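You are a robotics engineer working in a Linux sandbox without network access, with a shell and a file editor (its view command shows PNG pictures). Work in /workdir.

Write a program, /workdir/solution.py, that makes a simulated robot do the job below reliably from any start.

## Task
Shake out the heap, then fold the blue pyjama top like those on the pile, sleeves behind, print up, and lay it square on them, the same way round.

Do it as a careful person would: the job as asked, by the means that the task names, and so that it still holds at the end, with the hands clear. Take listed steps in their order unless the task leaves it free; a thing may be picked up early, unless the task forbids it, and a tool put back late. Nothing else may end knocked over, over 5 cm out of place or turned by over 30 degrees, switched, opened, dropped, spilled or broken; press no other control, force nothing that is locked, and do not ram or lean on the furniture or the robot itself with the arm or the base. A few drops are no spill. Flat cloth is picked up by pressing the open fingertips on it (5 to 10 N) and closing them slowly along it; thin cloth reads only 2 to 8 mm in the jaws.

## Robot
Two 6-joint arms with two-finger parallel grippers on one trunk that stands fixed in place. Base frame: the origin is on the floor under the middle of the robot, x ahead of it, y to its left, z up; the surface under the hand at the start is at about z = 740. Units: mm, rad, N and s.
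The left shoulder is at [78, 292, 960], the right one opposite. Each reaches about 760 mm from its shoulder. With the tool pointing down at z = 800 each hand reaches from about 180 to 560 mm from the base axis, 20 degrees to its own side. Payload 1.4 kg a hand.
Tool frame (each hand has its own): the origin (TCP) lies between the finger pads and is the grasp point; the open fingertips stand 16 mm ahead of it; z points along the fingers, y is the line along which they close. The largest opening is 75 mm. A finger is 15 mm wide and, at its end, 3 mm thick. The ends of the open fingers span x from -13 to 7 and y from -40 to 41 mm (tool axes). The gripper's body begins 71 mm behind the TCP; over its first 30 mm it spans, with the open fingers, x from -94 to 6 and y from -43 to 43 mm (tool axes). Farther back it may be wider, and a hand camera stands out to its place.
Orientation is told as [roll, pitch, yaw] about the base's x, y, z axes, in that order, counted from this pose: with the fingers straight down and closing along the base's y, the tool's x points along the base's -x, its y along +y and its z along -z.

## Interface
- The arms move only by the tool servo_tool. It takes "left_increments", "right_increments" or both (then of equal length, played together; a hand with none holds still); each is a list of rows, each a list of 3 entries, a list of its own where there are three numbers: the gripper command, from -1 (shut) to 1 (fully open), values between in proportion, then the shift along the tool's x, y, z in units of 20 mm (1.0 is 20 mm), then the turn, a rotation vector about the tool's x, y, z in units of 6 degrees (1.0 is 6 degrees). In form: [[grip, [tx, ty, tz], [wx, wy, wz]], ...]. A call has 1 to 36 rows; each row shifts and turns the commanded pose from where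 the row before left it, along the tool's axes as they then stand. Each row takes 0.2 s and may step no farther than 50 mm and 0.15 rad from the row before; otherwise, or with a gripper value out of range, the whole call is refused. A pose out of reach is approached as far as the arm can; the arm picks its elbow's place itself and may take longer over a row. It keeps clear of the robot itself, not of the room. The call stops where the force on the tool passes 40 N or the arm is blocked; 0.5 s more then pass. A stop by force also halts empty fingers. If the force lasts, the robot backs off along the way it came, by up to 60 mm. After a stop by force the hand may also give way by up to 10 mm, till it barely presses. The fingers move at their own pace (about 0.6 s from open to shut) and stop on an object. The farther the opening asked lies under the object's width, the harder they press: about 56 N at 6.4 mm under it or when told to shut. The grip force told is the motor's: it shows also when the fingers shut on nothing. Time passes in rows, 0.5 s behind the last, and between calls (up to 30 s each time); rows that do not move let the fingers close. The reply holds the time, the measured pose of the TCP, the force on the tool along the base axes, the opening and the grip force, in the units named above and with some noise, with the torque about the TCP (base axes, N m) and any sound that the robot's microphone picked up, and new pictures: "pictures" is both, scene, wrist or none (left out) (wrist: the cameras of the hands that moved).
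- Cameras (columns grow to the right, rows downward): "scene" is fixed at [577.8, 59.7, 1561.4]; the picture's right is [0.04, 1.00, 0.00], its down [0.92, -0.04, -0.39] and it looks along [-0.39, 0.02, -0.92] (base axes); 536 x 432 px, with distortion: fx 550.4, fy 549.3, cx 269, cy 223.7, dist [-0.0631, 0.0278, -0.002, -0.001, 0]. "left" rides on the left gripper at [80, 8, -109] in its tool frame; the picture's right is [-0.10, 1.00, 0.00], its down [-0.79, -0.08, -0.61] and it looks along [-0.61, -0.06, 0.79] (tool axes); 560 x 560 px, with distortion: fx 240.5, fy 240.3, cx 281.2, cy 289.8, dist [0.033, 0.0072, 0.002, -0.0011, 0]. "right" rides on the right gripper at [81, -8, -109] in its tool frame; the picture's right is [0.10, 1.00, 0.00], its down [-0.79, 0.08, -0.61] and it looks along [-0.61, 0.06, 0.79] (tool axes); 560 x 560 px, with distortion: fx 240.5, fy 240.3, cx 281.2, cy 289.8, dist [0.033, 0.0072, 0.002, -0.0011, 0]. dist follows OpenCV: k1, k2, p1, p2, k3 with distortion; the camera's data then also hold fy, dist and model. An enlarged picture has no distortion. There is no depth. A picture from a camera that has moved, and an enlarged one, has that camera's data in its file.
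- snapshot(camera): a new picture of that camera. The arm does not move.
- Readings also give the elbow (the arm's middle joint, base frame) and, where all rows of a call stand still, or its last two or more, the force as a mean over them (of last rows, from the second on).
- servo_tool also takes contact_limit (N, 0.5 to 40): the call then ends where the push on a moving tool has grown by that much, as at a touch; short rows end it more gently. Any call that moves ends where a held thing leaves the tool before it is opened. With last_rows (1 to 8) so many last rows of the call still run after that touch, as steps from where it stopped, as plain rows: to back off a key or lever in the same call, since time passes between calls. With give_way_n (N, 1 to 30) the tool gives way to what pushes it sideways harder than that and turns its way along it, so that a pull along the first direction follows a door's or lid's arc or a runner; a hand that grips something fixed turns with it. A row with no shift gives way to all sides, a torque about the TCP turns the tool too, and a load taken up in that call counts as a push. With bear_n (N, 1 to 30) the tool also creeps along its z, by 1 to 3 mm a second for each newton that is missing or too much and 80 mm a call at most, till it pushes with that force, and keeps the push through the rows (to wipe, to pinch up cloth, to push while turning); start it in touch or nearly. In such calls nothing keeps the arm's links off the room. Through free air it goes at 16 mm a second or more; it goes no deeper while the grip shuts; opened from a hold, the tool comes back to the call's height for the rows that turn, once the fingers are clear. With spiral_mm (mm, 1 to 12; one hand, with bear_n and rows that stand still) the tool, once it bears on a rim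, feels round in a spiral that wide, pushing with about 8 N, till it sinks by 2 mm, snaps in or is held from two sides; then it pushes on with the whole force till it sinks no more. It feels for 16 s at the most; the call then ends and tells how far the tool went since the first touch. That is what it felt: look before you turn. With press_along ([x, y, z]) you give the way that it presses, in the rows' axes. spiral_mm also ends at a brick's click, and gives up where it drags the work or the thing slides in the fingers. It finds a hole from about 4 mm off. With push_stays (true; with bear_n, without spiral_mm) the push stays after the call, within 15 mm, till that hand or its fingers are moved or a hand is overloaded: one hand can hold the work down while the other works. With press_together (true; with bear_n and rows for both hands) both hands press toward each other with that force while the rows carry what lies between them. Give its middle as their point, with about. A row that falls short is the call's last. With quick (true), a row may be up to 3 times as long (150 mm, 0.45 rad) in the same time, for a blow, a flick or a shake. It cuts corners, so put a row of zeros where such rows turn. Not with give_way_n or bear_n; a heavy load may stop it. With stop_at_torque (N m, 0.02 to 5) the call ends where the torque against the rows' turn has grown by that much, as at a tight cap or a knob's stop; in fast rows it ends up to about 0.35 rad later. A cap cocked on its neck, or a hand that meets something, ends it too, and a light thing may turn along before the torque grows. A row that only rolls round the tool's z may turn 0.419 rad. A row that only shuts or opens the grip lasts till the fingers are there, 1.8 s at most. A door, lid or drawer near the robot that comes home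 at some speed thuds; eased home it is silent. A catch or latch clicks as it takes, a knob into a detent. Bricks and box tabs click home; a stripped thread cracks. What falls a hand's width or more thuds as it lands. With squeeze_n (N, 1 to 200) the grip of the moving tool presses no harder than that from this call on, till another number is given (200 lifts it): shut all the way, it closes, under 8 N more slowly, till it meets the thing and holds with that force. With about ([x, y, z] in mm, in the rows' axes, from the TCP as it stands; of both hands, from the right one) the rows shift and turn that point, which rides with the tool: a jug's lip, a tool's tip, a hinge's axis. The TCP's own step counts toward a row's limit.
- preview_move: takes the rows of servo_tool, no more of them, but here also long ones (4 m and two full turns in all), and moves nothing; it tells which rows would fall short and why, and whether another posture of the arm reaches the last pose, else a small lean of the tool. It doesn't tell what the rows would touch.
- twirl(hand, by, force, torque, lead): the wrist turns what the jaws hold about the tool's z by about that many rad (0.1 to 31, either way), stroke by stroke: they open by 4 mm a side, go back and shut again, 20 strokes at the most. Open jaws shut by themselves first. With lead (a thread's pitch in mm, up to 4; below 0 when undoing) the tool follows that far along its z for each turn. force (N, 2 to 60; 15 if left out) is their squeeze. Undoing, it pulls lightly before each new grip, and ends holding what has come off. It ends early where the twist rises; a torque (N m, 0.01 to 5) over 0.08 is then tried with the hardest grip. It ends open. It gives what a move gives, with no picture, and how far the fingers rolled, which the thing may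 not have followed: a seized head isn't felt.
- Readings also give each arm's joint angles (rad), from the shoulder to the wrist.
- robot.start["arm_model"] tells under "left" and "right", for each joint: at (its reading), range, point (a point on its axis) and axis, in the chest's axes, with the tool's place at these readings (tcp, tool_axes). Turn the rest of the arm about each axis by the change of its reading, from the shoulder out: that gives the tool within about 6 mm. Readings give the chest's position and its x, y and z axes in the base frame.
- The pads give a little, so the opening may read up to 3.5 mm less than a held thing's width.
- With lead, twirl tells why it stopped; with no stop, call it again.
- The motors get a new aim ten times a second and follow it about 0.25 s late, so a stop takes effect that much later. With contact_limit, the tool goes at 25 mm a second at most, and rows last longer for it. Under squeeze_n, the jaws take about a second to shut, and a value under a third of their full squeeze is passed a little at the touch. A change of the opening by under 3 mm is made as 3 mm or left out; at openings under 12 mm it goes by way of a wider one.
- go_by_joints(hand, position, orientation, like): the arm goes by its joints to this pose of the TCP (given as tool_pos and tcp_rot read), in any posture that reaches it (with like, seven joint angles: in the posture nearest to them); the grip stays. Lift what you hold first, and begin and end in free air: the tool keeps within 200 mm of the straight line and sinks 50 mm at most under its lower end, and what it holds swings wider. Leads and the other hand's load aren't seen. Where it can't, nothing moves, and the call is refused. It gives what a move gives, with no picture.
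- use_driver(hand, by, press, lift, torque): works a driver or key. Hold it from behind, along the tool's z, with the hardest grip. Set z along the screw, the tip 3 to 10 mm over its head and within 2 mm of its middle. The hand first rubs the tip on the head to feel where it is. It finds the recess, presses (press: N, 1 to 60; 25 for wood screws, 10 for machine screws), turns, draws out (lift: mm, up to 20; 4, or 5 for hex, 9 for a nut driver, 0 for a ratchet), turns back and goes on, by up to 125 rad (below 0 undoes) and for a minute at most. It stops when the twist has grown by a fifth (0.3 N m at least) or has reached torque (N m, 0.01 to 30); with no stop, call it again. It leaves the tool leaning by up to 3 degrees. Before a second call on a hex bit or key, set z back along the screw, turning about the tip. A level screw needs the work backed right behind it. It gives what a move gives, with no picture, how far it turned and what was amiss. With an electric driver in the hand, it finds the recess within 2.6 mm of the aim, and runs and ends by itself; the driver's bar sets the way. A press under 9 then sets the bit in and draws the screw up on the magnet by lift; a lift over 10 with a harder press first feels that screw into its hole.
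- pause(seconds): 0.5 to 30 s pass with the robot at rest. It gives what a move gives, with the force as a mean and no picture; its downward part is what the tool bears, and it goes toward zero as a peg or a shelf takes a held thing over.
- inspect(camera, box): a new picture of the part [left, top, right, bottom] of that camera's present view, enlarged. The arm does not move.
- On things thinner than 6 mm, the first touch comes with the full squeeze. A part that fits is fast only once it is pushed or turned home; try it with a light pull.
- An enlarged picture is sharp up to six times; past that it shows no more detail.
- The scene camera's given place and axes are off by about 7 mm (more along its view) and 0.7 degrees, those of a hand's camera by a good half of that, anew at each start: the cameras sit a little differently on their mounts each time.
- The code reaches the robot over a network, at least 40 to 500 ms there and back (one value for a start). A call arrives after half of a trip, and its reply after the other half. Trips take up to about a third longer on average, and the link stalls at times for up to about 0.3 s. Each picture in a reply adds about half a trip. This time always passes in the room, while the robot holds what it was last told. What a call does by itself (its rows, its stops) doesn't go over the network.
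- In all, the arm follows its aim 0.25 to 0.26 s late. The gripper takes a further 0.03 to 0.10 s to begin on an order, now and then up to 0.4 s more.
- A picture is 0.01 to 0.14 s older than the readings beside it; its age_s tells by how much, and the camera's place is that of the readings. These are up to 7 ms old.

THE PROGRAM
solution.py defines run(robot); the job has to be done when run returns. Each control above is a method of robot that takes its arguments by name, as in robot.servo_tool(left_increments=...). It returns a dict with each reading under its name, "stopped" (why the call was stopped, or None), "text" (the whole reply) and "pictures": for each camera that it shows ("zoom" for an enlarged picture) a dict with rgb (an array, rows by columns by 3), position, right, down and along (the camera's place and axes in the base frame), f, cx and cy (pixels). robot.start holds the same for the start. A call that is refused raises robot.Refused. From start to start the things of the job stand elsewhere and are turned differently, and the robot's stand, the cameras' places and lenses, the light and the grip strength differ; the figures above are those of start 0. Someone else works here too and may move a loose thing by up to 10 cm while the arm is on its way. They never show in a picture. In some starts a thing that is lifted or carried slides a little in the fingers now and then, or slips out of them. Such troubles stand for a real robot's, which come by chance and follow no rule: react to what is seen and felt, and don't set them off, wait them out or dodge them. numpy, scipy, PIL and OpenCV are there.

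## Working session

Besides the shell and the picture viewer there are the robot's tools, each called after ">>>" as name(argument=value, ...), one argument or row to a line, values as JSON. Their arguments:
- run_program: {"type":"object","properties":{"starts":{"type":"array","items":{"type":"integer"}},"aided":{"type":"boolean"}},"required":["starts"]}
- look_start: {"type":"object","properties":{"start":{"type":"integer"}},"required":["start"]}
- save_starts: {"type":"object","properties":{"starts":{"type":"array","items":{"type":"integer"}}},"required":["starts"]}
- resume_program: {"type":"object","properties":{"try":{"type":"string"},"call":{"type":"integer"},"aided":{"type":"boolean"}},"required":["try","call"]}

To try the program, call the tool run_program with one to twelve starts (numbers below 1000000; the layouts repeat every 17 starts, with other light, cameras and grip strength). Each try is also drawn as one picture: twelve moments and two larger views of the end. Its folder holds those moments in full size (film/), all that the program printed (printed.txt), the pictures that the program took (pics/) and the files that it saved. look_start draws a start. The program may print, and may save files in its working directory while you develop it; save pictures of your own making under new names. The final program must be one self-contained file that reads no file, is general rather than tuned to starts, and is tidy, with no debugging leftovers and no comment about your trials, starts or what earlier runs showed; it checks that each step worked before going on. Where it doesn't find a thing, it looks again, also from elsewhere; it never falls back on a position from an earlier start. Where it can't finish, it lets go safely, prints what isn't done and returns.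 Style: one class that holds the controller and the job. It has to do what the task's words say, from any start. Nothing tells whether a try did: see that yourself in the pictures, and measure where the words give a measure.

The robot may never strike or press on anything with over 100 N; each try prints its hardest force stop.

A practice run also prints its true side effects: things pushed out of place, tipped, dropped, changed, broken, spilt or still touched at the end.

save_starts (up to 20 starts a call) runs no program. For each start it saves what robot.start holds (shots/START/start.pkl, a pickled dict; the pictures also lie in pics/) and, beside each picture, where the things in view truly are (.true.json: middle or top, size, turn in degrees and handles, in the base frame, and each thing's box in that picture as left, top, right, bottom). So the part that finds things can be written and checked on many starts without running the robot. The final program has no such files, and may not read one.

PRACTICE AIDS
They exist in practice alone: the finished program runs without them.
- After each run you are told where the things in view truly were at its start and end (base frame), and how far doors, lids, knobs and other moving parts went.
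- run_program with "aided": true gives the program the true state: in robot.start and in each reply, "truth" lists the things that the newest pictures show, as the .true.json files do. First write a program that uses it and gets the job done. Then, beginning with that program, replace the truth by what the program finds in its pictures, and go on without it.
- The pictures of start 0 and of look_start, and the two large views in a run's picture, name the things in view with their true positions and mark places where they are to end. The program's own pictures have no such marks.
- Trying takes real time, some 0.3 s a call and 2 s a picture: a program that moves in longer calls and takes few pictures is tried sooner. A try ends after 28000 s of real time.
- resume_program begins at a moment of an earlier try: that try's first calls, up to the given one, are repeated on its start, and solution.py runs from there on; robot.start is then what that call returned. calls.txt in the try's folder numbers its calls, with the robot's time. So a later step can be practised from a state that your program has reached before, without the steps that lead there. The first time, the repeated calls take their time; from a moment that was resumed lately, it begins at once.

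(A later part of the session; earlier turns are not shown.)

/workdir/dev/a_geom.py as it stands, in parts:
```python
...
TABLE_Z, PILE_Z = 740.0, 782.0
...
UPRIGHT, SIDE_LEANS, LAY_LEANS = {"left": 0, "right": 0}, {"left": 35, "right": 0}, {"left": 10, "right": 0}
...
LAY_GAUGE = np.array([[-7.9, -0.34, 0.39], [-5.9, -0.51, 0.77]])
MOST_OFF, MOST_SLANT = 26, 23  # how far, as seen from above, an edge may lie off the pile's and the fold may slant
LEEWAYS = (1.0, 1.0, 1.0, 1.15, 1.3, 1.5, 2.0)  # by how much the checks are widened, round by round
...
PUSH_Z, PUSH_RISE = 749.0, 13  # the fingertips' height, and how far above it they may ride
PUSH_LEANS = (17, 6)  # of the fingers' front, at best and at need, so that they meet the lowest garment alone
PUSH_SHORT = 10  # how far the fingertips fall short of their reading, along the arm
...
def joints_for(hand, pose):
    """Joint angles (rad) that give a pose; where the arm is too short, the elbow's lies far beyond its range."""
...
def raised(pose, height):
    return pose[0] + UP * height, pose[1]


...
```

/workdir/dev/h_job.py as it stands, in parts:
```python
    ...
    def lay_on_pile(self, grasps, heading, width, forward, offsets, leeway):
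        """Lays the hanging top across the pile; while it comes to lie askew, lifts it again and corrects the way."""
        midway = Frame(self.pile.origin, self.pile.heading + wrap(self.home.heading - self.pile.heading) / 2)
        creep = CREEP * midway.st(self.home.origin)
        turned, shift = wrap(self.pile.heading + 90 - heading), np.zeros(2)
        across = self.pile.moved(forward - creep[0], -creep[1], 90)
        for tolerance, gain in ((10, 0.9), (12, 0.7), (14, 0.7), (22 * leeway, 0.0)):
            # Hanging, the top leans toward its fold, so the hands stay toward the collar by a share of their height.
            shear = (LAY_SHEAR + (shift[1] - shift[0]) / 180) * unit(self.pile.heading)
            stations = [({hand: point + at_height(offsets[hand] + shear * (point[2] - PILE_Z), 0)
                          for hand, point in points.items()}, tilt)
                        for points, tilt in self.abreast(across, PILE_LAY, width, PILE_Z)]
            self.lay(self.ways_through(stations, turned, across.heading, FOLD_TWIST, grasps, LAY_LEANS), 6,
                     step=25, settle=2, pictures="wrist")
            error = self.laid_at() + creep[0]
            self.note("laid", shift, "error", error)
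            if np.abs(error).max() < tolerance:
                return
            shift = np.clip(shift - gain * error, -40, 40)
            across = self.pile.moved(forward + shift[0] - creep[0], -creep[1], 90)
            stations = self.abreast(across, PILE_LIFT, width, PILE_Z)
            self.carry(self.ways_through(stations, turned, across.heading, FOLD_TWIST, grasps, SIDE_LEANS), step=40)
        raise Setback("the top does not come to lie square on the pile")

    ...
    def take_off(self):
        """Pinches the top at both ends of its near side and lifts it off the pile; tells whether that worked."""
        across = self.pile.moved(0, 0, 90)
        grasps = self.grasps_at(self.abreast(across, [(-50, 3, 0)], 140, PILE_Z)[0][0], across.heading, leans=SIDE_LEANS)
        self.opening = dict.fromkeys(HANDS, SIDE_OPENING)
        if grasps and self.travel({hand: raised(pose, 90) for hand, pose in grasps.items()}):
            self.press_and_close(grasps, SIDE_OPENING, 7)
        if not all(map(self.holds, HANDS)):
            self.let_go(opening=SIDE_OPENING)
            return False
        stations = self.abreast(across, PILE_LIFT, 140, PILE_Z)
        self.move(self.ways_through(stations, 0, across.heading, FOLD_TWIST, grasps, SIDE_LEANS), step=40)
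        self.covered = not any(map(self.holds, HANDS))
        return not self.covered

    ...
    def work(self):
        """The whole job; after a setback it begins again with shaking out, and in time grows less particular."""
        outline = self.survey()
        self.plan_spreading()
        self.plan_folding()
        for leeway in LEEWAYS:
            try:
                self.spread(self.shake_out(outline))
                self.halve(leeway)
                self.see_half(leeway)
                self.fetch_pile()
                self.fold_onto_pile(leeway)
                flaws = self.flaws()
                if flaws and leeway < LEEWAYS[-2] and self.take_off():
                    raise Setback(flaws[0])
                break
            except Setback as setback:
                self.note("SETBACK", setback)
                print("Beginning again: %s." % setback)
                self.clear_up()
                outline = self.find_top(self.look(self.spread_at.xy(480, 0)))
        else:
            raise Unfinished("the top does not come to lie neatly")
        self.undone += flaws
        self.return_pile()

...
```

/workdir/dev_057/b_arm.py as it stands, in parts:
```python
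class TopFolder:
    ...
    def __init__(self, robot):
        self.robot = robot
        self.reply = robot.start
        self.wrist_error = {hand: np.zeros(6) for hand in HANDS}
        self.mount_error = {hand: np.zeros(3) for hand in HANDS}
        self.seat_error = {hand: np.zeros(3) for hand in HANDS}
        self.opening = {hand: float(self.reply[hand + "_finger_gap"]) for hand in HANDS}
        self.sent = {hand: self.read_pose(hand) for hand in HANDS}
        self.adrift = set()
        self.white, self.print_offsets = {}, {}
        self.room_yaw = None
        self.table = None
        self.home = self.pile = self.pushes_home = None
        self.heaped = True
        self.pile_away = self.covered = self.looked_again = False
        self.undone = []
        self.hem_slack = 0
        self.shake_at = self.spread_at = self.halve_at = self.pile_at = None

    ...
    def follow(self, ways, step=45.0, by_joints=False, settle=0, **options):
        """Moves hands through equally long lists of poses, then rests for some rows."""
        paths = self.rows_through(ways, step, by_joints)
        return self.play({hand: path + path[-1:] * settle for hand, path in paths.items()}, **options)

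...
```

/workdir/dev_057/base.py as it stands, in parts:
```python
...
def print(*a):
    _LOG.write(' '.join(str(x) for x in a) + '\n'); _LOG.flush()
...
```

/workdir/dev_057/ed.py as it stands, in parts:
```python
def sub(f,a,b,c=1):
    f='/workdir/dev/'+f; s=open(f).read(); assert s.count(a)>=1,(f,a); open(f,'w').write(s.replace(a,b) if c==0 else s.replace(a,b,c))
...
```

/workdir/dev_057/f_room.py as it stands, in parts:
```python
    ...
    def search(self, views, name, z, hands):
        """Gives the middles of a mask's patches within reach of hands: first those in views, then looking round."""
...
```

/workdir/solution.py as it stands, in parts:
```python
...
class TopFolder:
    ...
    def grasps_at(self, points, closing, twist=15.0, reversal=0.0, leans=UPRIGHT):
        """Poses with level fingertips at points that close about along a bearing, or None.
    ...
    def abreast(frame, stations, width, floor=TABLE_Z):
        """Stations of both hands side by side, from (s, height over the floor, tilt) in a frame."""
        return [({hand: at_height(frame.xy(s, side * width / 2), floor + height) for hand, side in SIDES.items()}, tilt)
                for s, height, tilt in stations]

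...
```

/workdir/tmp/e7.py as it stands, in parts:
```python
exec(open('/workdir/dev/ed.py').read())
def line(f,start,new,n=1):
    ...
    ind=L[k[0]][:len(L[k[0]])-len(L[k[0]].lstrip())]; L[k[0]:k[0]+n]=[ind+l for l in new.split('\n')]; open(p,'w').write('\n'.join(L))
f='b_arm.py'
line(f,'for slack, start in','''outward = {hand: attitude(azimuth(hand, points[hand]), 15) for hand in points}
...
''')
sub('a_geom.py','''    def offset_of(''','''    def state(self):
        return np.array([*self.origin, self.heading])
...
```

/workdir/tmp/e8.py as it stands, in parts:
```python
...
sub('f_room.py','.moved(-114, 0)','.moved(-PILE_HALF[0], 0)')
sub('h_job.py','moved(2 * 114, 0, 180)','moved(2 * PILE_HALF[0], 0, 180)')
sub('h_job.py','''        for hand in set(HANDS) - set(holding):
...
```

View /workdir/tmp/a.png

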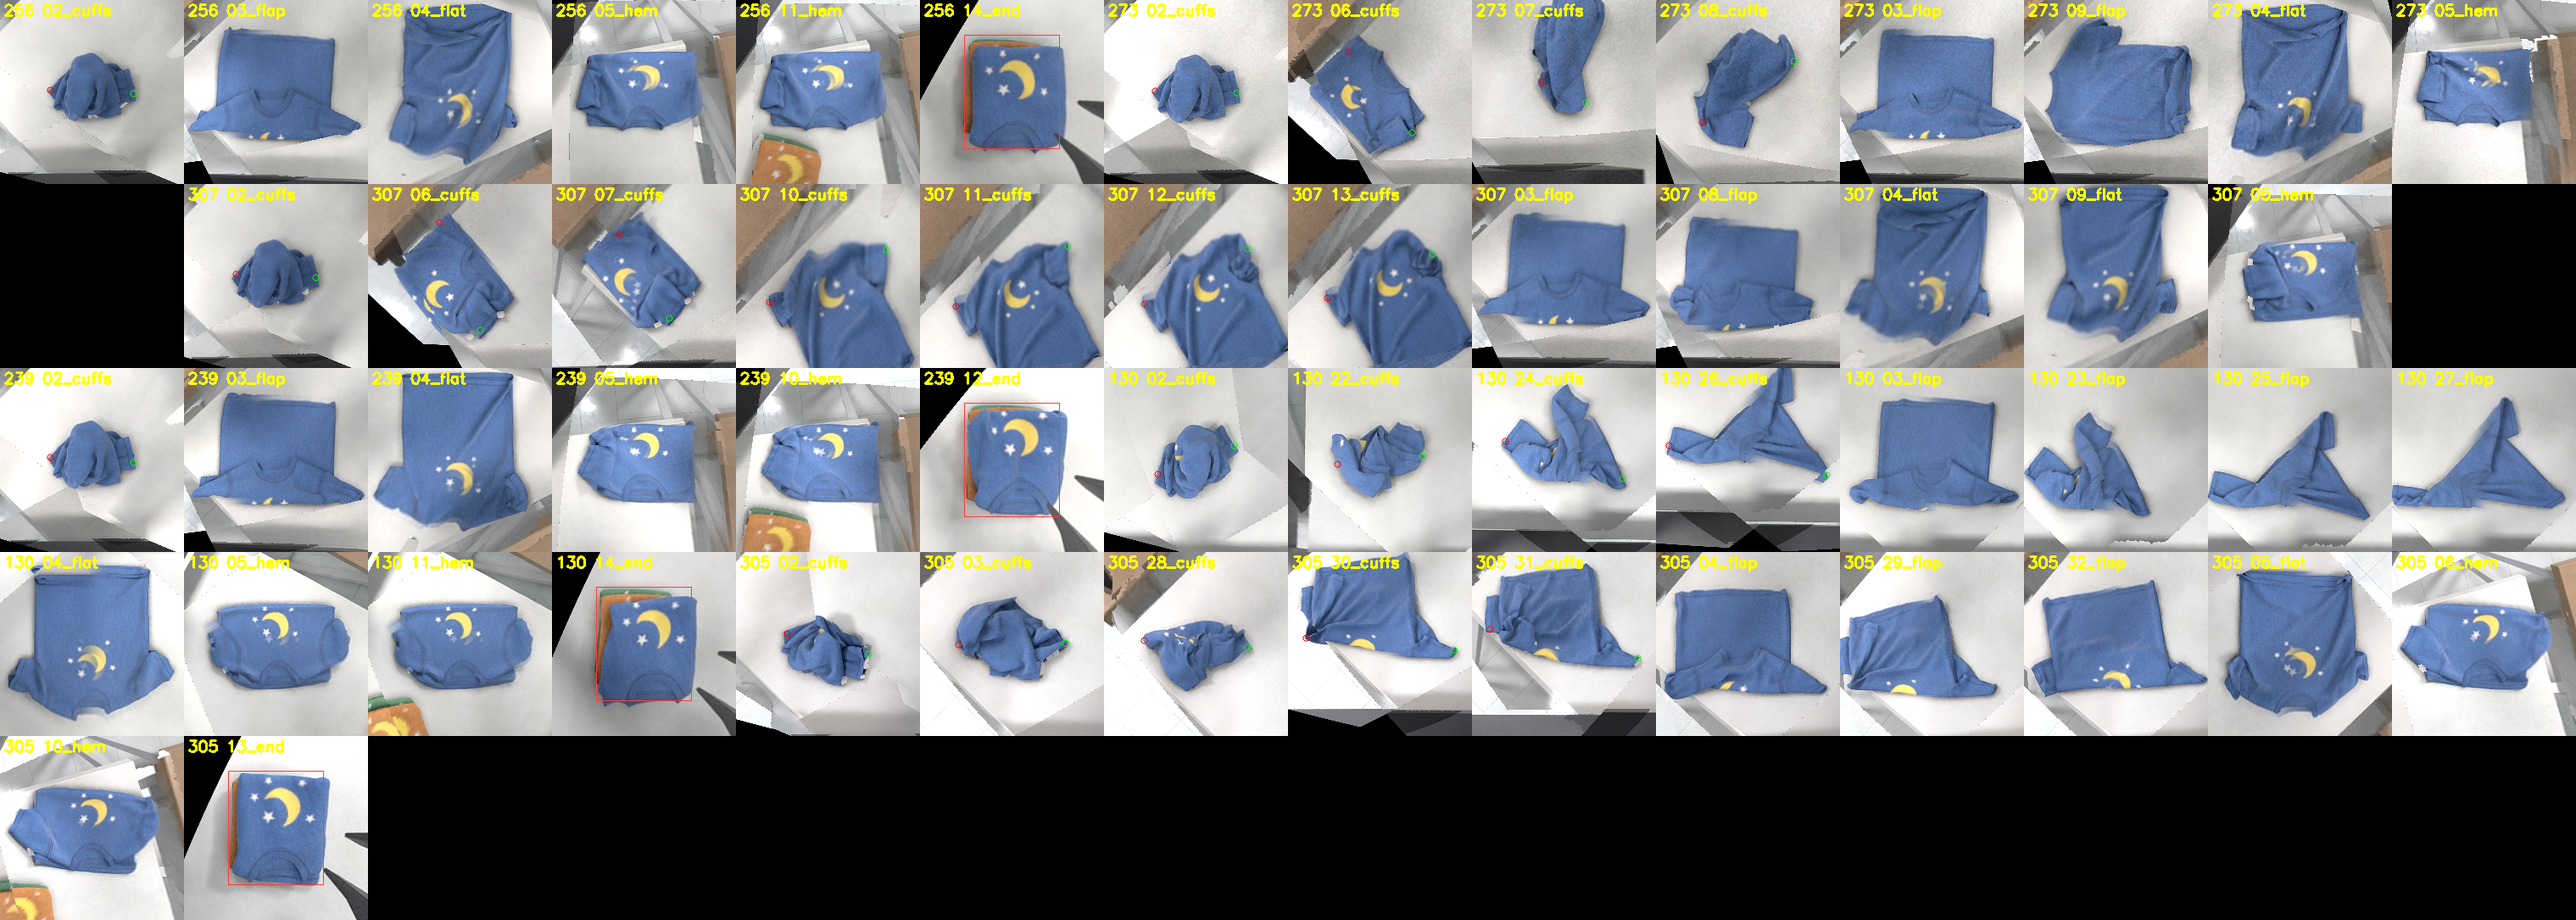

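```bash
cd /workdir; awk '/^t 4[2-9][0-9]\./ || /^LEAN/' runs/058_start239/log.txt | tail -62 | sed 's/the force on the tool passed its limit at//; s/(the readings.*one//; s/real [0-9]*//' | cut -c1-150; python3 - <<'P'
import glob,re,ast,numpy as np
R=[]
for f in sorted(glob.glob('runs/05[3468]_start*/log.txt')):
    L=open(f).read().split('\n')
    a=[l for l in L if l.startswith('laid')]; b=[l for l in L if l.startswith('LAY corners')]; c=[l for l in L if l.startswith('score corners')]
    if not(a and b and c): continue
    e=[float(x) for x in a[0].split('error')[1].strip(' []').split()]
    def P(l):
        C=np.array(ast.literal_eval(l.split('corners ')[1].split(' neck')[0])); n=[float(x) for x in l.split('neck [')[1].split(']')[0].split()]
        return np.r_[np.array([C[np.argmax(C@k)] for k in ((1,-1),(1,1),(-1,1),(-1,-1))]).ravel(),n]
    R.append(np.r_[e,P(b[0]),P(c[-1])])
R=np.array(R); np.set_printoptions(precision=0,suppress=True,linewidth=200); print(len(R)); print(R.mean(0)); print(R.std(0)); print(R[-10:])
P
```

```text
LEAN right r 290 ang -56 len 39 plan [17, 17] read [16, 17, 17, 17, 18, 18] tipz [8, 7, 11, 13, 14, 14]
LEAN right r 462 ang -133 len 158 plan [4, 17] read [-4, 1, 4, 5, 7, 9, 10, 11, 12, 15, 16, 17, 16, 17, 17, 17] tipz [14, 9, 10, 11, 6, 7, 10, 12, 14,
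LEAN right r 505 ang -114 len 157 plan [6, 16] read [1, 4, 6, 7, 7, 8, 9, 10, 10, 11, 12, 13, 14, 15, 16, 16] tipz [9, 10, 9, 8, 7, 7, 6, 9, 11, 14, 1
LEAN right r 454 ang -117 len 159 plan [11, 17] read [5, 8, 10, 11, 13, 14, 16, 16, 16, 16, 16, 16, 16, 16, 16, 16] tipz [11, 9, 10, 9, 10, 3, 4, 12, 
LEAN right r 370 ang -92 len 160 plan [17, 17] read [16, 16, 16, 16, 16, 16, 16, 16, 16, 16, 16, 16, 16, 16, 16, 16] tipz [9, 5, 10, 8, 10, 9, 8, 9, 1
t 420.2   | r [ 132 -591  854] e[ 1  3 -2] F[ 2 -3 -1] g0.0
t 422.3   | r [ 132 -590  761] e[-1  1  0] F[ 2 -2  1] g0.0
t 423.7   | r [ 120 -609  770] e[ 0  7 -7] F[ 1 -2 -2] g0.0
t 425.1   | r [ 108 -625  771] e[-2  7 -6] F[ 1 -2 -3] g0.0
t 426.3   | r [  94 -632  771] e[ 0  5 -5] F[ 1  2 -1] g0.0
t 427.4   | r [  79 -639  770] e[ 0  4 -5] F[ 3 -2  0] g0.0
t 428.6   | r [  65 -645  770] e[-1  5 -5] F[ 3 -3  0] g0.0
t 429.7   | r [  51 -655  770] e[-2  8 -4] F[0 7 3] g0.0
t 430.9   | r [  37 -661  767] e[ 0  9 -2] F[2 1 1] g0.0
t 432.0   | r [  22 -668  767] e[ 1  9 -3] F[1 4 3] g0.0
t 433.1   | r [   7 -675  768] e[ 1  9 -4] F[1 4 2] g0.0
t 434.4  ['stopped in row 1 (right hand):  40 N '] | r [  -7 -682  769] e[12 14 -5] F[0 0 1] g0.0
t 436.6   | r [  30 -638  864] e[-1  5 -7] F[ 0  0 -2] g0.0
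LEAN right r 324 ang -51 len 125 plan [17, 17] read [16, 17, 17, 17, 17, 17, 17, 17, 16, 17, 16] tipz [6, 8, 10, 11, 9, 9, 10, 9, 8, 8, 8]
t 440.0   | r [ -43 -680 1034] e[-1  1  0] F[ 2  6 -4] g74.7
t 443.5   | r [ -49 -589  855] e[ 5  1 -5] F[-2 -4  0] g0.0
t 445.2   | r [ -49 -589  763] e[-1 -2  3] F[0 0 4] g0.0
t 446.5  ['stopped in row 1 (right hand):  40 N '] | r [ -59 -609  764] e[ 4 16  1] F[0 0 0] g0.0
t 449.0   | r [ -36 -558  864] e[ 2 -4  0] F[ 1 -3 -1] g0.0
LEAN right r 349 ang -7 len 60 plan [17, 17] read [17, 17] tipz [10, 8]
t 452.9   | r [ -50 -700 1038] e[1 1 3] F[ 2  6 -4] g75.0
t 456.6   | r [ -10 -617  855] e[ 0  2 -2] F[-1 -1  1] g0.0
t 458.4   | r [ -10 -616  762] e[-1  0  4] F[-1  2  4] g0.0
t 459.6   | r [ -20 -637  763] e[0 1 2] F[1 4 2] g0.0
t 460.8   | r [ -30 -654  763] e[3 5 1] F[1 5 2] g0.0
t 461.9   | r [ -43 -664  764] e[10 10  0] F[5 7 8] g0.0
t 463.0   | r [ -57 -675  765] e[11 11  0] F[4 8 5] g0.0
t 464.3  ['stopped in row 1 (right hand):  40 N '] | r [ -71 -686  765] e[23 20  1] F[-1 -2  0] g0.0
t 466.5   | r [ -28 -632  865] e[ 3  3 -4] F[-1  1 -4] g0.0
LEAN right r 363 ang -15 len 60 plan [17, 17] read [17, 17, 17, 15, 14, 14] tipz [10, 9, 8, 8, 9, 9]
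t 470.1   | r [ -62 -700 1038] e[2 1 4] F[ 0 -3  2] g74.7
t 473.7   | r [ -61 -631  855] e[ 3 -1 -2] F[-1 -4  0] g0.0
t 475.5   | r [ -61 -630  762] e[ 1 -3  5] F[1 0 2] g0.0
t 476.6   | r [ -70 -651  764] e[ 9 16  1] F[ 7 14 16] g0.0
t 477.9   | r [ -79 -674  765] e[18 37  0] F[ 8 22 29] g0.0
t 479.4  ['stopped in row 2 (right hand):  41 N '] | r [ -91 -697  766] e[30 60  1] F[-1 -3  1] g0.0
t 481.5   | r [ -46 -600  867] e[ 2  4 -8] F[ 0  0 -3] g0.0
LEAN right r 392 ang -1 len 60 plan [17, 17] read [17, 14, 9, 5] tipz [11, 8, 7, 10]
t 485.3   | r [ -60 -720 1043] e[-1  2  2] F[ 1  6 -4] g75.0
t 488.8   | r [   0 -662  855] e[-3 -1 -2] F[ 0 -4  0] g0.0
t 490.6   | r [   0 -661  762] e[ 0 -3  5] F[0 2 4] g0.0
t 491.7   | r [ -10 -681  763] e[ 2 -1  4] F[1 4 1] g0.0
t 493.0   | r [ -20 -698  763] e[3 3 2] F[2 4 2] g0.0
t 494.2   | r [ -23 -718  763] e[4 5 2] F[2 7 3] g0.0
t 495.3   | r [ -26 -739  763] e[5 9 2] F[2 7 7] g0.0
t 496.5   | r [ -27 -741  763] e[ 5 10  2] F[3 9 8] g0.0
t 498.6   | r [  -2 -696  865] e[ 0  4 -8] F[ 0  2 -4] g0.0
LEAN right r 405 ang -19 len 40 plan [17, 17] read [18, 17, 17, 16, 15, 15] tipz [11, 12, 9, 9, 9, 9]
LEAN right r 499 ang 85 len 20 plan [5, 5] read [5, 5, 4, 3, 4] tipz [14, 14, 14, 14, 14]
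LEAN right r 422 ang -8 len 40 plan [17, 17] read [17, 17, 16] tipz [14, 11, 10]
LEAN right r 436 ang -4 len 30 plan [17, 17] read [17, 16] tipz [9, 10]
LEAN right r 445 ang -12 len 20 plan [17, 17] read [18, 17] tipz [10, 10]
37
[  -6.   -2.   94.  -84.  103.   91. -111.   86. -108.  -70.   94.    7.  101.  -88.  100.   87. -114.   77. -103.  -85.   94.    6.]
[ 8. 13.  7. 10. 14.  8. 12. 12.  5.  8.  7.  8.  9. 10. 10.  8. 11. 17.  8. 12.  9. 12.]
[[  -8.   -3.  104.  -77.  107.   98. -112.   93. -110.  -66.   93.    8.  112. -108.  109.   67. -109.   55.  -96. -115.   98.  -24.]
 [  -7.   -4.   96.  -86.  105.   88. -114.   81. -111.  -72.   89.    5.   88. -110.   92.   71. -126.   67. -119. -100.   77.  -10.]
 [ -10.   -4.   86.  -74.  118.   90. -101.   97. -111.  -60.   92.    8.   94.  -79.  122.   82.  -96.   91.  -92.  -89.   97.    8.]
 [ -17.  -17.   89.  -79.  101.  104. -107.  114. -113.  -68.   96.    1.  108.  -76.  108.   88.  -90.  127.  -95.  -76.  107.    3.]
 [  10.   24.   87.  -83.  133.   83.  -76.  102. -106.  -56.  109.   -2.   94.  -92.  124.   84.  -95.   91. -105.  -74.  108.   -5.]
 [  -5.    3.   96.  -90.  112.   86.  -99.   85. -108.  -65.  101.    7.   91.  -88.  103.   89. -108.   90. -111.  -72.   94.   11.]
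 [   3.   16.  105.  -95.  125.   82.  -99.   90.  -95.  -60.  102.   11.  111.  -79.   89.  103. -131.   77.  -94.  -81.   85.   30.]
 [   8.   20.   94.  -94.  120.   89.  -96.   77. -106.  -73.   96.  -12.   95.  -84.   90.   92. -123.   73. -110.  -95.   81.   -2.]
 [  -3.    1.  100.  -82.  109.   80. -113.   79. -108.  -71.   91.    8.  108.  -75.  100.   87. -121.   72. -100.  -87.   87.   14.]
 [ -15.  -16.   86.  -98.   77.  105. -125.   90. -108.  -70.   93.   17.  105.  -82.   91.   93. -134.   80.  -95.  -77.   92.   38.]]
```

```bash
cd /workdir; grep -E "^(HALF|FLAT|TRUE|SETB)" runs/058_start{273,307,256,239}/log.txt runs/056_start256/log.txt | cut -c1-170; python3 - <<'P'
import glob,re,numpy as np
R=[]
for f in sorted(glob.glob('runs/05[68]_start*/log.txt')):
    for l in open(f):
        m=re.search(r'\| [lr] \[(.*?)\] e\[(.*?)\] F\[(.*?)\] g0\.[0-4]$',l.strip())
        if m and l.count('|')==1 and int(m[1].split()[2])<790: R.append((int(m[3].split()[2]),f[5:-8],m[1],m[2],m[3]))
z=np.array([r[0] for r in R]); print(len(z),[(k,int((z>k).sum())) for k in (6,8,10,12,15)]); 
for r in R:
    if r[0]>10: print(r)
P
grep -n "def push_pile" -A32 dev/g_pile.py
```

```text
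runs/058_start273/log.txt:TRUE neck [96. 33.] own [[442, -124], [432, 139], [78, 133], [123, -157]] top 777.0
runs/058_start273/log.txt:FLAT -160 s 29.0 433.0 sides [-135.6  160.8]
runs/058_start273/log.txt:TRUE neck [26. 19.] own [[35, -117], [36, 165], [88, 136], [113, -136]] top 774.0
runs/058_start273/log.txt:HALF L 224 skew -3.6 body 21.0
runs/058_start273/log.txt:SETBACK the fold across the top is not straight
runs/058_start273/log.txt:SETBACK the cloth slipped out of a hand
runs/058_start273/log.txt:SETBACK a pinch finds no cloth
runs/058_start307/log.txt:TRUE neck [69. 42.] own [[440, -149], [436, 118], [118, 240], [130, -156]] top 775.0
runs/058_start307/log.txt:FLAT -155 s 35.0 432.0 sides [-145.   157.6]
runs/058_start307/log.txt:TRUE neck [20. 18.] own [[-2, -158], [0, 119], [50, 134], [116, -156]] top 783.0
runs/058_start307/log.txt:HALF L 200 skew -4.5 body -13.0
runs/058_start307/log.txt:SETBACK the fold across the top is not straight
runs/058_start307/log.txt:TRUE neck [79. 29.] own [[444, -147], [423, 133], [92, 149], [139, -156]] top 774.0
runs/058_start307/log.txt:FLAT -160 s 52.0 442.0 sides [-127.2  147.4]
runs/058_start307/log.txt:SETBACK the top does not lie flat
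runs/058_start307/log.txt:SETBACK the top cannot be reached as it lies
runs/058_start256/log.txt:TRUE neck [46. 35.] own [[440, -135], [422, 125], [78, 151], [148, -151]] top 774.0
runs/058_start256/log.txt:FLAT -159 s 24.0 435.0 sides [-141.2  157.5]
runs/058_start256/log.txt:TRUE neck [12. 11.] own [[63, -149], [16, 156], [69, 142], [108, -158]] top 769.0
runs/058_start256/log.txt:HALF L 223 skew -2.0 body 8.0
runs/058_start256/log.txt:TRUE neck [15. 12.] own [[65, -149], [19, 156], [72, 143], [110, -157]] top 769.0
runs/058_start256/log.txt:HALF L 223 skew -1.8 body 6.0
runs/058_start239/log.txt:TRUE neck [72. 13.] own [[446, -151], [447, 153], [108, 233], [111, -158]] top 775.0
runs/058_start239/log.txt:FLAT -161 s 20.0 436.0 sides [-150.6  161.4]
runs/058_start239/log.txt:TRUE neck [11.  5.] own [[-11, -131], [49, 133], [70, 176], [111, -142]] top 794.0
runs/058_start239/log.txt:HALF L 210 skew -1.2 body -6.0
runs/058_start239/log.txt:TRUE neck [10.  4.] own [[-11, -131], [49, 131], [70, 175], [110, -144]] top 794.0
runs/058_start239/log.txt:HALF L 209 skew -0.8 body -5.0
runs/056_start256/log.txt:TRUE neck [71. 35.] own [[435, -165], [446, 95], [145, 200], [125, -194]] top 774.0
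runs/056_start256/log.txt:FLAT -156 s 43.0 440.0 sides [-163.3  135.2]
runs/056_start256/log.txt:TRUE neck [17. 16.] own [[19, -166], [28, 82], [92, 140], [122, -170]] top 785.0
runs/056_start256/log.txt:HALF L 210 skew -5.4 body 0.0
runs/056_start256/log.txt:SETBACK the fold across the top is not straight
runs/056_start256/log.txt:SETBACK the hem does not lie free
runs/056_start256/log.txt:SETBACK the hem does not lie free
1546 [(6, 47), (8, 11), (10, 6), (12, 6), (15, 4)]
(16, '058_start239', ' -70 -651  764', ' 9 16  1', ' 7 14 16')
(29, '058_start239', ' -79 -674  765', '18 37  0', ' 8 22 29')
(15, '058_start256', ' -45 -641  764', ' 8 15 -1', ' 8 12 15')
(26, '058_start256', ' -56 -663  766', '18 35 -2', ' 8 18 26')
(14, '058_start256', ' -61 -658  764', ' 6 17  0', ' 5 12 14')
(22, '058_start256', ' -70 -682  765', '14 38 -1', ' 8 20 22')
168:    def push_pile(self, hand, way):
169-        """Moves the shut fingertips along a way just over the table, each joint led by what its friction holds back."""
170-        if hand == "left":
171-            self.park("right")
172-        self.opening[hand] = 0.0
173-        before = joints_for(hand, raised(way[0], 90))
174-        done = self.travel({hand: raised(way[0], 90)})
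175-        legs = []
176-        for start, end in zip(way, way[1:]):
177-            legs += self.between(hand, start, end, max(round(np.linalg.norm(end[0] - start[0]) / PUSH_LEG), 1), False)
178-        lead, lag = np.zeros(6), np.zeros(3)
179-        for index, pose in enumerate(way[:1] + legs + way[-1:]):
180-            joints = joints_for(hand, pose)
181-            lead, before = np.clip(lead + 6 * (joints - before), -JOINT_LAG, JOINT_LAG), joints
182-            position, rotation = pose_for(hand, joints + PUSH_LEAD * lead - JOINT_SAG)
183-            if not (done and self.follow({hand: [(position - lag, rotation)]}, step=24)):
184-                break
185-            off = self.pose(hand)[0] - pose[0]
186-            # Fingertips that ride up the pile's side would leave its lowest garment behind.
187-            if off[2] > PUSH_RISE:
188-                break
189-            # What friction holds back on the way down is let go as soon as the hand moves sideways.
190-            gain = 1.0 if off[2] < 0 else min(0.15 * index, PUSH_GAIN)
191-            lag = np.clip(lag + off * (0.3, 0.3, gain), -16, (16, 16, 11))
192-        position, rotation = self.pose(hand)
193-        behind = position + way[0][0] - way[2][0]
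194-        self.move({hand: [(behind + UP * rise, rotation) for rise in (12, 20, 100)]}, step=30)
195-        self.opening[hand] = 75.0
196-        if hand == "left":
197-            self.park("left")
198-
199-    def next_push(self, pile, futile):
200-        """The best push for the pile, as a hand, its way and the frame that it leads to; None if none is worth it.
```

```bash
cd /workdir; python3 - <<'P'
exec(open('/workdir/dev/ed.py').read())
sub('g_pile.py','''        lead, lag = np.zeros(6), np.zeros(3)
        for index, pose in enumerate(way[:1] + legs + way[-1:]):
            joints = joints_for(hand, pose)
''','''        lead, lag = np.zeros(6), np.zeros(3)
        lift, self.push_lift = self.push_lift, self.push_lift / 2
        for index, pose in enumerate(way[:1] + legs + way[-1:] if done else []):
            pose = raised(pose, lift)
            joints = joints_for(hand, pose)
''')
sub('g_pile.py','''            if not (done and self.follow({hand: [(position - lag, rotation)]}, step=24)):
                break
            off = self.pose(hand)[0] - pose[0]
            # Fingertips that ride up the pile's side would leave its lowest garment behind.
            if off[2] > PUSH_RISE:
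                break
''','''            done = self.follow({hand: [(position - lag, rotation)]}, step=24)
            off, upward = self.pose(hand)[0] - pose[0], self.reply[hand + "_ft_force"][2]
            # Fingertips that catch on the table lie lower than they read.
            if not done or upward > PUSH_CATCH:
                self.push_lift = lift = min(lift + 4, 8)
            # Fingertips that ride up the pile's side would leave its lowest garment behind.
            if not done or upward > 2 * PUSH_CATCH or off[2] > PUSH_RISE:
                break
''')
sub('a_geom.py',"PUSH_LEANS = ","PUSH_CATCH = 10  # the upward force that shows them caught on the table\nPUSH_LEANS = ")
sub('b_arm.py','self.hem_slack = 0','self.hem_slack = self.push_lift = 0')
sub('a_geom.py','MOST_OFF, MOST_SLANT = 26, 23','MOST_OFF, MOST_SLANT = 27, 25')
sub('h_job.py','((10, 0.9), (12, 0.7),','((10, 0.78), (12, 0.7),')
sub('h_job.py','''        for leeway in LEEWAYS:
''','''        # Where room is scarce, beginning again seldom helps, so the checks are wider from the first.
        for leeway in LEEWAYS[-3:] if self.hem_slack else LEEWAYS:
''')
sub('h_job.py','''        grasps = self.grasps_at(self.abreast(across, [(-50, 3, 0)], 140, PILE_Z)[0][0], across.heading, leans=SIDE_LEANS)
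''','''        points = self.abreast(across, [(-50, 3, 0)], 140, PILE_Z)[0][0]
        grasps = self.grasps_at(points, across.heading, leans=SIDE_LEANS)
''')
P
export OMP_NUM_THREADS=1; sed -i 's/^VAR = .*/VAR = {}/' dev/exp25.py; echo "LEEWAYS = (1.0, 1.0, 1.3, 1.5, 2.0)
class Exp(Exp):
    def flaws(s): super().flaws(); return []" >> dev/exp25.py; bash dev/mk.sh exp25; (timeout 200 python3 dev/fake.py 1 2>&1 | tail -4) & (timeout 200 python3 dev/fake.py 9 2>&1 | tail -4); wait; bash dev/final.sh; python3 tmp/undef.py | grep -v "unused local"; diff dev_057/solution.py solution.py
```

```text
The top lies folded on the pile.
9 t 237 gap [ 39. 130.] pushes 6 []
The top lies folded on the pile.
1 t 285 gap [44. 74.] pushes 9 []
1687 lines; long: []
unused globals {'run'}
undefined attrs set()
unused {'__init__'}
81c81
< SIDE_GAPS = (4.4, 4.0)  # the least gap that shows all layers in the pinch at the shoulder, at first and when repeated
---
> SIDE_GAPS = (4.4, 4.0, 3.7)  # the least gap that shows all layers in the pinch at the shoulder, try by try
90a91
> MOST_OFF, MOST_SLANT = 27, 25  # how far, as seen from above, an edge may lie off the pile's and the fold may slant
97a99
> PUSH_CATCH = 10  # the upward force that shows them caught on the table
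330c332
<         self.hem_slack = 0
---
>         self.hem_slack = self.push_lift = 0
1289c1291,1293
<         for index, pose in enumerate(way[:1] + legs + way[-1:]):
---
>         lift, self.push_lift = self.push_lift, self.push_lift / 2
>         for index, pose in enumerate(way[:1] + legs + way[-1:] if done else []):
>             pose = raised(pose, lift)
1293,1295c1297,1301
<             if not (done and self.follow({hand: [(position - lag, rotation)]}, step=24)):
<                 break
<             off = self.pose(hand)[0] - pose[0]
---
>             done = self.follow({hand: [(position - lag, rotation)]}, step=24)
>             off, upward = self.pose(hand)[0] - pose[0], self.reply[hand + "_ft_force"][2]
>             # Fingertips that catch on the table lie lower than they read.
>             if not done or upward > PUSH_CATCH:
>                 self.push_lift = lift = min(lift + 4, 8)
1297c1303
<             if off[2] > PUSH_RISE:
---
>             if not done or upward > 2 * PUSH_CATCH or off[2] > PUSH_RISE:
1507c1513
<     def pinch_side(self, outline, top):
---
>     def pinch_side(self, outline, top, leeway):
1515c1521
<         for gap in SIDE_GAPS:
---
>         for gap in SIDE_GAPS[:-1]:
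1519a1526,1528
>         if self.reply["right_finger_gap"] < SIDE_GAPS[-1] / leeway:
>             self.jaws(HANDS, SIDE_OPENING)
>             raise Setback("the pinch at the shoulder misses the hem")
1526c1535
<         grasps, middle = self.pinch_side(outline, top)
---
>         grasps, middle = self.pinch_side(outline, top, leeway)
1544c1553
<         for tolerance, gain in ((10, 0.9), (12, 0.7), (14, 0.7), (22 * leeway, 0.0)):
---
>         for tolerance, gain in ((10, 0.78), (12, 0.7), (14, 0.7), (22 * leeway, 0.0)):
1579,1580c1588,1589
<     def inspect_result(self):
<         """Checks from above that the top lies along the pile's edges, with its print up and the same way round."""
---
>     def flaws(self):
>         """Looks from above whether the top lies square along the pile's edges, print up; lists what is wrong."""
1585,1586c1594
<             self.undone.append("the top does not lie on the pile")
<             return
---
>             return ["the top does not lie on the pile"]
1589,1592c1597,1619
<         if off > 25:
<             self.undone.append("an edge of the top lies %d mm from the pile's" % off)
<         if self.print_in(view, self.pile.moved(PILE_HALF[0], 0, 180), PILE_Z + 25, 50, 20)[0] < PRINT_SHOWS:
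<             self.undone.append("the print does not show as on the pile")
---
>         s, t = cells.T
>         slant = np.ptp([s[np.abs(t - (t.min() + t.max()) / 2 - column) < 8].min(initial=0) for column in (-60, 60)])
>         score, _ = self.print_in(view, self.pile.moved(PILE_HALF[0], 0, 180), PILE_Z + 25, 50, 20)
>         found = {"an edge of the top lies %d mm from the pile's" % off: off > MOST_OFF,
>                  "the top does not lie square": slant > MOST_SLANT,
>                  "the print does not show as on the pile": score < PRINT_SHOWS}
>         return [flaw for flaw in found if found[flaw]]
> 
>     def take_off(self):
>         """Pinches the top at both ends of its near side and lifts it off the pile; tells whether that worked."""
>         across = self.pile.moved(0, 0, 90)
>         points = self.abreast(across, [(-50, 3, 0)], 140, PILE_Z)[0][0]
>         grasps = self.grasps_at(points, across.heading, leans=SIDE_LEANS)
>         self.opening = dict.fromkeys(HANDS, SIDE_OPENING)
>         if grasps and self.travel({hand: raised(pose, 90) for hand, pose in grasps.items()}):
>             self.press_and_close(grasps, SIDE_OPENING, 7)
>         if not all(map(self.holds, HANDS)):
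>             self.let_go(opening=SIDE_OPENING)
>             return False
>         stations = self.abreast(across, PILE_LIFT, 140, PILE_Z)
>         self.move(self.ways_through(stations, 0, across.heading, FOLD_TWIST, grasps, SIDE_LEANS), step=40)
>         self.covered = not any(map(self.holds, HANDS))
>         return not self.covered
1620c1647,1648
<         for leeway in LEEWAYS:
---
>         # Where room is scarce, beginning again seldom helps, so the checks are wider from the first.
>         for leeway in LEEWAYS[-3:] if self.hem_slack else LEEWAYS:
1626a1655,1657
>                 flaws = self.flaws()
>                 if flaws and leeway < LEEWAYS[-2] and self.take_off():
>                     raise Setback(flaws[0])
1634c1665
<         self.inspect_result()
---
>         self.undone += flaws
```

```bash
cd /workdir && mkdir -p dev_059 && cp dev/*.py solution.py dev_059/ && wc -l solution.py && python3 -m py_compile solution.py && echo ok && grep -n "truth\|open(\|imwrite\|pickle" solution.py | head
```

```text
1686 solution.py
ok
```

>>> run_program(
  starts=[324,325,326,327,328,329,330,331,332,333,334,335],
)

```text
start 324: the program ran to its end; ended at 554 s after 212 calls; force stops 0; side effects: none; picture: runs/059_start324/film.png
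truly, at the start (base frame, mm): blue pyjama top middle [393.0, -330.0, 771.0], its own corners (two of the hem, then the upper outer ends) [[326.0, -289.0, 741.0], [390.0, -325.0, 742.0], [373.0, -442.0, 741.0], [395.0, -238.0, 741.0]], the middle of its top edge [446.0, -401.0, 745.0], 21% lying open
truly, at the end (base frame, mm): blue pyjama top middle [424.0, -272.0, 754.0], its own corners (two of the hem, then the upper outer ends) [[294.0, -119.0, 750.0], [349.0, -352.0, 762.0], [544.0, -412.0, 748.0], [444.0, -177.0, 741.0]], the middle of its top edge [437.0, -345.0, 742.0], 47% lying open
Beginning again: the fold across the top is not straight.
Beginning again: the print does not show.
Beginning again: the fold across the top is not straight.
Beginning again: the hem does not lie free.
Not done: the top is not folded on the pile: a place is out of the arms' reach.

start 325: the program ran to its end; ended at 365 s after 180 calls; force stops 0; side effects: pyjama pile was pushed out of place; picture: runs/059_start325/film.png
truly, at the start (base frame, mm): blue pyjama top middle [428.0, 15.0, 771.0], its own corners (two of the hem, then the upper outer ends) [[379.0, 75.0, 741.0], [427.0, 20.0, 742.0], [373.0, -85.0, 741.0], [461.0, 102.0, 741.0]], the middle of its top edge [456.0, -69.0, 745.0], 21% lying open
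truly, at the end (base frame, mm): blue pyjama top middle [11.0, -586.0, 794.0], its own corners (two of the hem, then the upper outer ends) [[42.0, -680.0, 774.0], [25.0, -690.0, 779.0], [41.0, -612.0, 790.0], [-34.0, -598.0, 782.0]], the middle of its top edge [28.0, -693.0, 794.0], 27% lying open
The top lies folded on the pile.

start 326: the program ran to its end; ended at 321 s after 150 calls; force stops 0; side effects: none; picture: runs/059_start326/film.png
truly, at the start (base frame, mm): blue pyjama top middle [360.0, 139.0, 771.0], its own corners (two of the hem, then the upper outer ends) [[291.0, 101.0, 741.0], [354.0, 139.0, 742.0], [447.0, 66.0, 741.0], [280.0, 186.0, 741.0]], the middle of its top edge [447.0, 151.0, 745.0], 21% lying open
truly, at the end (base frame, mm): blue pyjama top middle [362.0, -519.0, 797.0], its own corners (two of the hem, then the upper outer ends) [[376.0, -585.0, 783.0], [424.0, -606.0, 783.0], [402.0, -525.0, 791.0], [363.0, -559.0, 792.0]], the middle of its top edge [457.0, -570.0, 786.0], 27% lying open; folded orange pyjama top middle [380.0, -513.0, 771.0], turned -123.0 degrees; folded green pyjama top middle [378.0, -500.0, 750.0], turned -127.0 degrees
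The top lies folded on the pile.

start 327: the program ran to its end; ended at 385 s after 192 calls; force stops 0; side effects: none; picture: runs/059_start327/film.png
truly, at the start (base frame, mm): blue pyjama top middle [475.0, 56.0, 771.0], its own corners (two of the hem, then the upper outer ends) [[398.0, 42.0, 741.0], [470.0, 58.0, 742.0], [536.0, -40.0, 741.0], [414.0, 126.0, 741.0]], the middle of its top edge [562.0, 40.0, 745.0], 21% lying open
truly, at the end (base frame, mm): blue pyjama top middle [427.0, -587.0, 794.0], its own corners (two of the hem, then the upper outer ends) [[527.0, -608.0, 791.0], [502.0, -674.0, 788.0], [465.0, -583.0, 793.0], [418.0, -618.0, 784.0]], the middle of its top edge [527.0, -612.0, 797.0], 29% lying open
The top lies folded on the pile.

start 328: the program ran to its end; ended at 811 s after 368 calls; force stops 0; side effects: none; picture: runs/059_start328/film.png
truly, at the start (base frame, mm): blue pyjama top middle [436.0, 78.0, 771.0], its own corners (two of the hem, then the upper outer ends) [[358.0, 70.0, 741.0], [431.0, 80.0, 742.0], [488.0, -23.0, 741.0], [381.0, 153.0, 741.0]], the middle of its top edge [521.0, 55.0, 745.0], 20% lying open
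truly, at the end (base frame, mm): blue pyjama top middle [337.0, -700.0, 795.0], its own corners (two of the hem, then the upper outer ends) [[447.0, -679.0, 783.0], [442.0, -736.0, 788.0], [370.0, -672.0, 794.0], [342.0, -709.0, 790.0]], the middle of its top edge [432.0, -707.0, 790.0], 28% lying open
Beginning again: the fold across the top is not straight.
Beginning again: the fold across the top is not straight.
Beginning again: the fold across the top is not straight.
Beginning again: the fold across the top is not straight.
The top lies folded on the pile.

start 329: the program ran to its end; ended at 311 s after 139 calls; force stops 0; side effects: none; picture: runs/059_start329/film.png
truly, at the start (base frame, mm): blue pyjama top middle [521.0, 175.0, 771.0], its own corners (two of the hem, then the upper outer ends) [[443.0, 182.0, 741.0], [516.0, 178.0, 742.0], [553.0, 66.0, 741.0], [481.0, 259.0, 741.0]], the middle of its top edge [600.0, 136.0, 745.0], 21% lying open
truly, at the end (base frame, mm): blue pyjama top middle [433.0, -453.0, 794.0], its own corners (two of the hem, then the upper outer ends) [[527.0, -429.0, 783.0], [554.0, -512.0, 783.0], [469.0, -427.0, 789.0], [439.0, -474.0, 787.0]], the middle of its top edge [536.0, -448.0, 790.0], 28% lying open; folded orange pyjama top middle [444.0, -455.0, 771.0], turned -86.0 degrees; folded green pyjama top middle [450.0, -449.0, 750.0], turned -89.0 degrees
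The top lies folded on the pile.

start 330: the program ran to its end; ended at 445 s after 198 calls; force stops 0; side effects: none; picture: runs/059_start330/film.png
truly, at the start (base frame, mm): blue pyjama top middle [496.0, 72.0, 771.0], its own corners (two of the hem, then the upper outer ends) [[459.0, 140.0, 741.0], [496.0, 77.0, 742.0], [422.0, -15.0, 741.0], [544.0, 151.0, 741.0]], the middle of its top edge [507.0, -16.0, 745.0], 20% lying open
truly, at the end (base frame, mm): blue pyjama top middle [51.0, -573.0, 793.0], its own corners (two of the hem, then the upper outer ends) [[155.0, -580.0, 783.0], [148.0, -612.0, 783.0], [90.0, -558.0, 785.0], [33.0, -613.0, 783.0]], the middle of its top edge [160.0, -581.0, 793.0], 29% lying open
The top lies folded on the pile.

start 331: the program ran to its end; ended at 334 s after 152 calls; force stops 0; side effects: none; picture: runs/059_start331/film.png
truly, at the start (base frame, mm): blue pyjama top middle [493.0, 34.0, 771.0], its own corners (two of the hem, then the upper outer ends) [[421.0, 4.0, 741.0], [488.0, 35.0, 742.0], [572.0, -48.0, 741.0], [420.0, 90.0, 741.0]], the middle of its top edge [582.0, 36.0, 745.0], 21% lying open
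truly, at the end (base frame, mm): blue pyjama top middle [479.0, -595.0, 794.0], its own corners (two of the hem, then the upper outer ends) [[569.0, -526.0, 783.0], [593.0, -594.0, 786.0], [489.0, -569.0, 796.0], [521.0, -621.0, 783.0]], the middle of its top edge [572.0, -555.0, 798.0], 27% lying open
The top lies folded on the pile.

start 332: the program ran to its end; ended at 404 s after 178 calls; force stops 1, the hardest at 40 N; side effects: none; picture: runs/059_start332/film.png
truly, at the start (base frame, mm): blue pyjama top middle [443.0, 264.0, 771.0], its own corners (two of the hem, then the upper outer ends) [[382.0, 216.0, 741.0], [437.0, 263.0, 742.0], [541.0, 207.0, 741.0], [357.0, 298.0, 741.0]], the middle of its top edge [528.0, 290.0, 745.0], 20% lying open; folded green pyjama top middle [769.0, -234.0, 750.0], turned -44.0 degrees; folded orange pyjama top middle [772.0, -237.0, 771.0], turned -42.0 degrees
truly, at the end (base frame, mm): blue pyjama top middle [746.0, -258.0, 796.0], its own corners (two of the hem, then the upper outer ends) [[805.0, -184.0, 783.0], [852.0, -220.0, 783.0], [796.0, -207.0, 786.0], [789.0, -269.0, 783.0]], the middle of its top edge [797.0, -165.0, 788.0], 27% lying open
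The top lies folded on the pile.

start 333: the program ran to its end; ended at 437 s after 202 calls; force stops 0; side effects: none; picture: runs/059_start333/film.png
truly, at the start (base frame, mm): blue pyjama top middle [433.0, 95.0, 771.0], its own corners (two of the hem, then the upper outer ends) [[355.0, 85.0, 741.0], [427.0, 97.0, 742.0], [487.0, -5.0, 741.0], [376.0, 168.0, 741.0]], the middle of its top edge [519.0, 74.0, 745.0], 20% lying open
truly, at the end (base frame, mm): blue pyjama top middle [522.0, -664.0, 796.0], its own corners (two of the hem, then the upper outer ends) [[600.0, -627.0, 785.0], [617.0, -666.0, 783.0], [564.0, -630.0, 788.0], [549.0, -688.0, 783.0]], the middle of its top edge [621.0, -624.0, 785.0], 28% lying open
The top lies folded on the pile.

start 334: the program ran to its end; ended at 659 s after 328 calls; force stops 1, the hardest at 40 N; side effects: none; picture: runs/059_start334/film.png
truly, at the start (base frame, mm): blue pyjama top middle [452.0, 57.0, 771.0], its own corners (two of the hem, then the upper outer ends) [[374.0, 61.0, 741.0], [447.0, 61.0, 742.0], [489.0, -50.0, 741.0], [409.0, 140.0, 741.0]], the middle of its top edge [533.0, 22.0, 745.0], 21% lying open
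truly, at the end (base frame, mm): blue pyjama top middle [442.0, -625.0, 795.0], its own corners (two of the hem, then the upper outer ends) [[524.0, -526.0, 783.0], [548.0, -608.0, 783.0], [497.0, -592.0, 787.0], [448.0, -632.0, 787.0]], the middle of its top edge [527.0, -572.0, 790.0], 28% lying open
Beginning again: the fold across the top is not straight.
Beginning again: the fold across the top is not straight.
Beginning again: the fold across the top is not straight.
The top lies folded on the pile.

start 335: the program ran to its end; ended at 343 s after 147 calls; force stops 0; side effects: none; picture: runs/059_start335/film.png
truly, at the start (base frame, mm): blue pyjama top middle [547.0, 114.0, 771.0], its own corners (two of the hem, then the upper outer ends) [[469.0, 102.0, 741.0], [541.0, 116.0, 742.0], [603.0, 16.0, 741.0], [488.0, 186.0, 741.0]], the middle of its top edge [633.0, 95.0, 745.0], 20% lying open
truly, at the end (base frame, mm): blue pyjama top middle [496.0, -570.0, 795.0], its own corners (two of the hem, then the upper outer ends) [[605.0, -572.0, 785.0], [580.0, -675.0, 778.0], [497.0, -641.0, 793.0], [510.0, -583.0, 788.0]], the middle of its top edge [594.0, -572.0, 792.0], 30% lying open
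The top lies folded on the pile.
```

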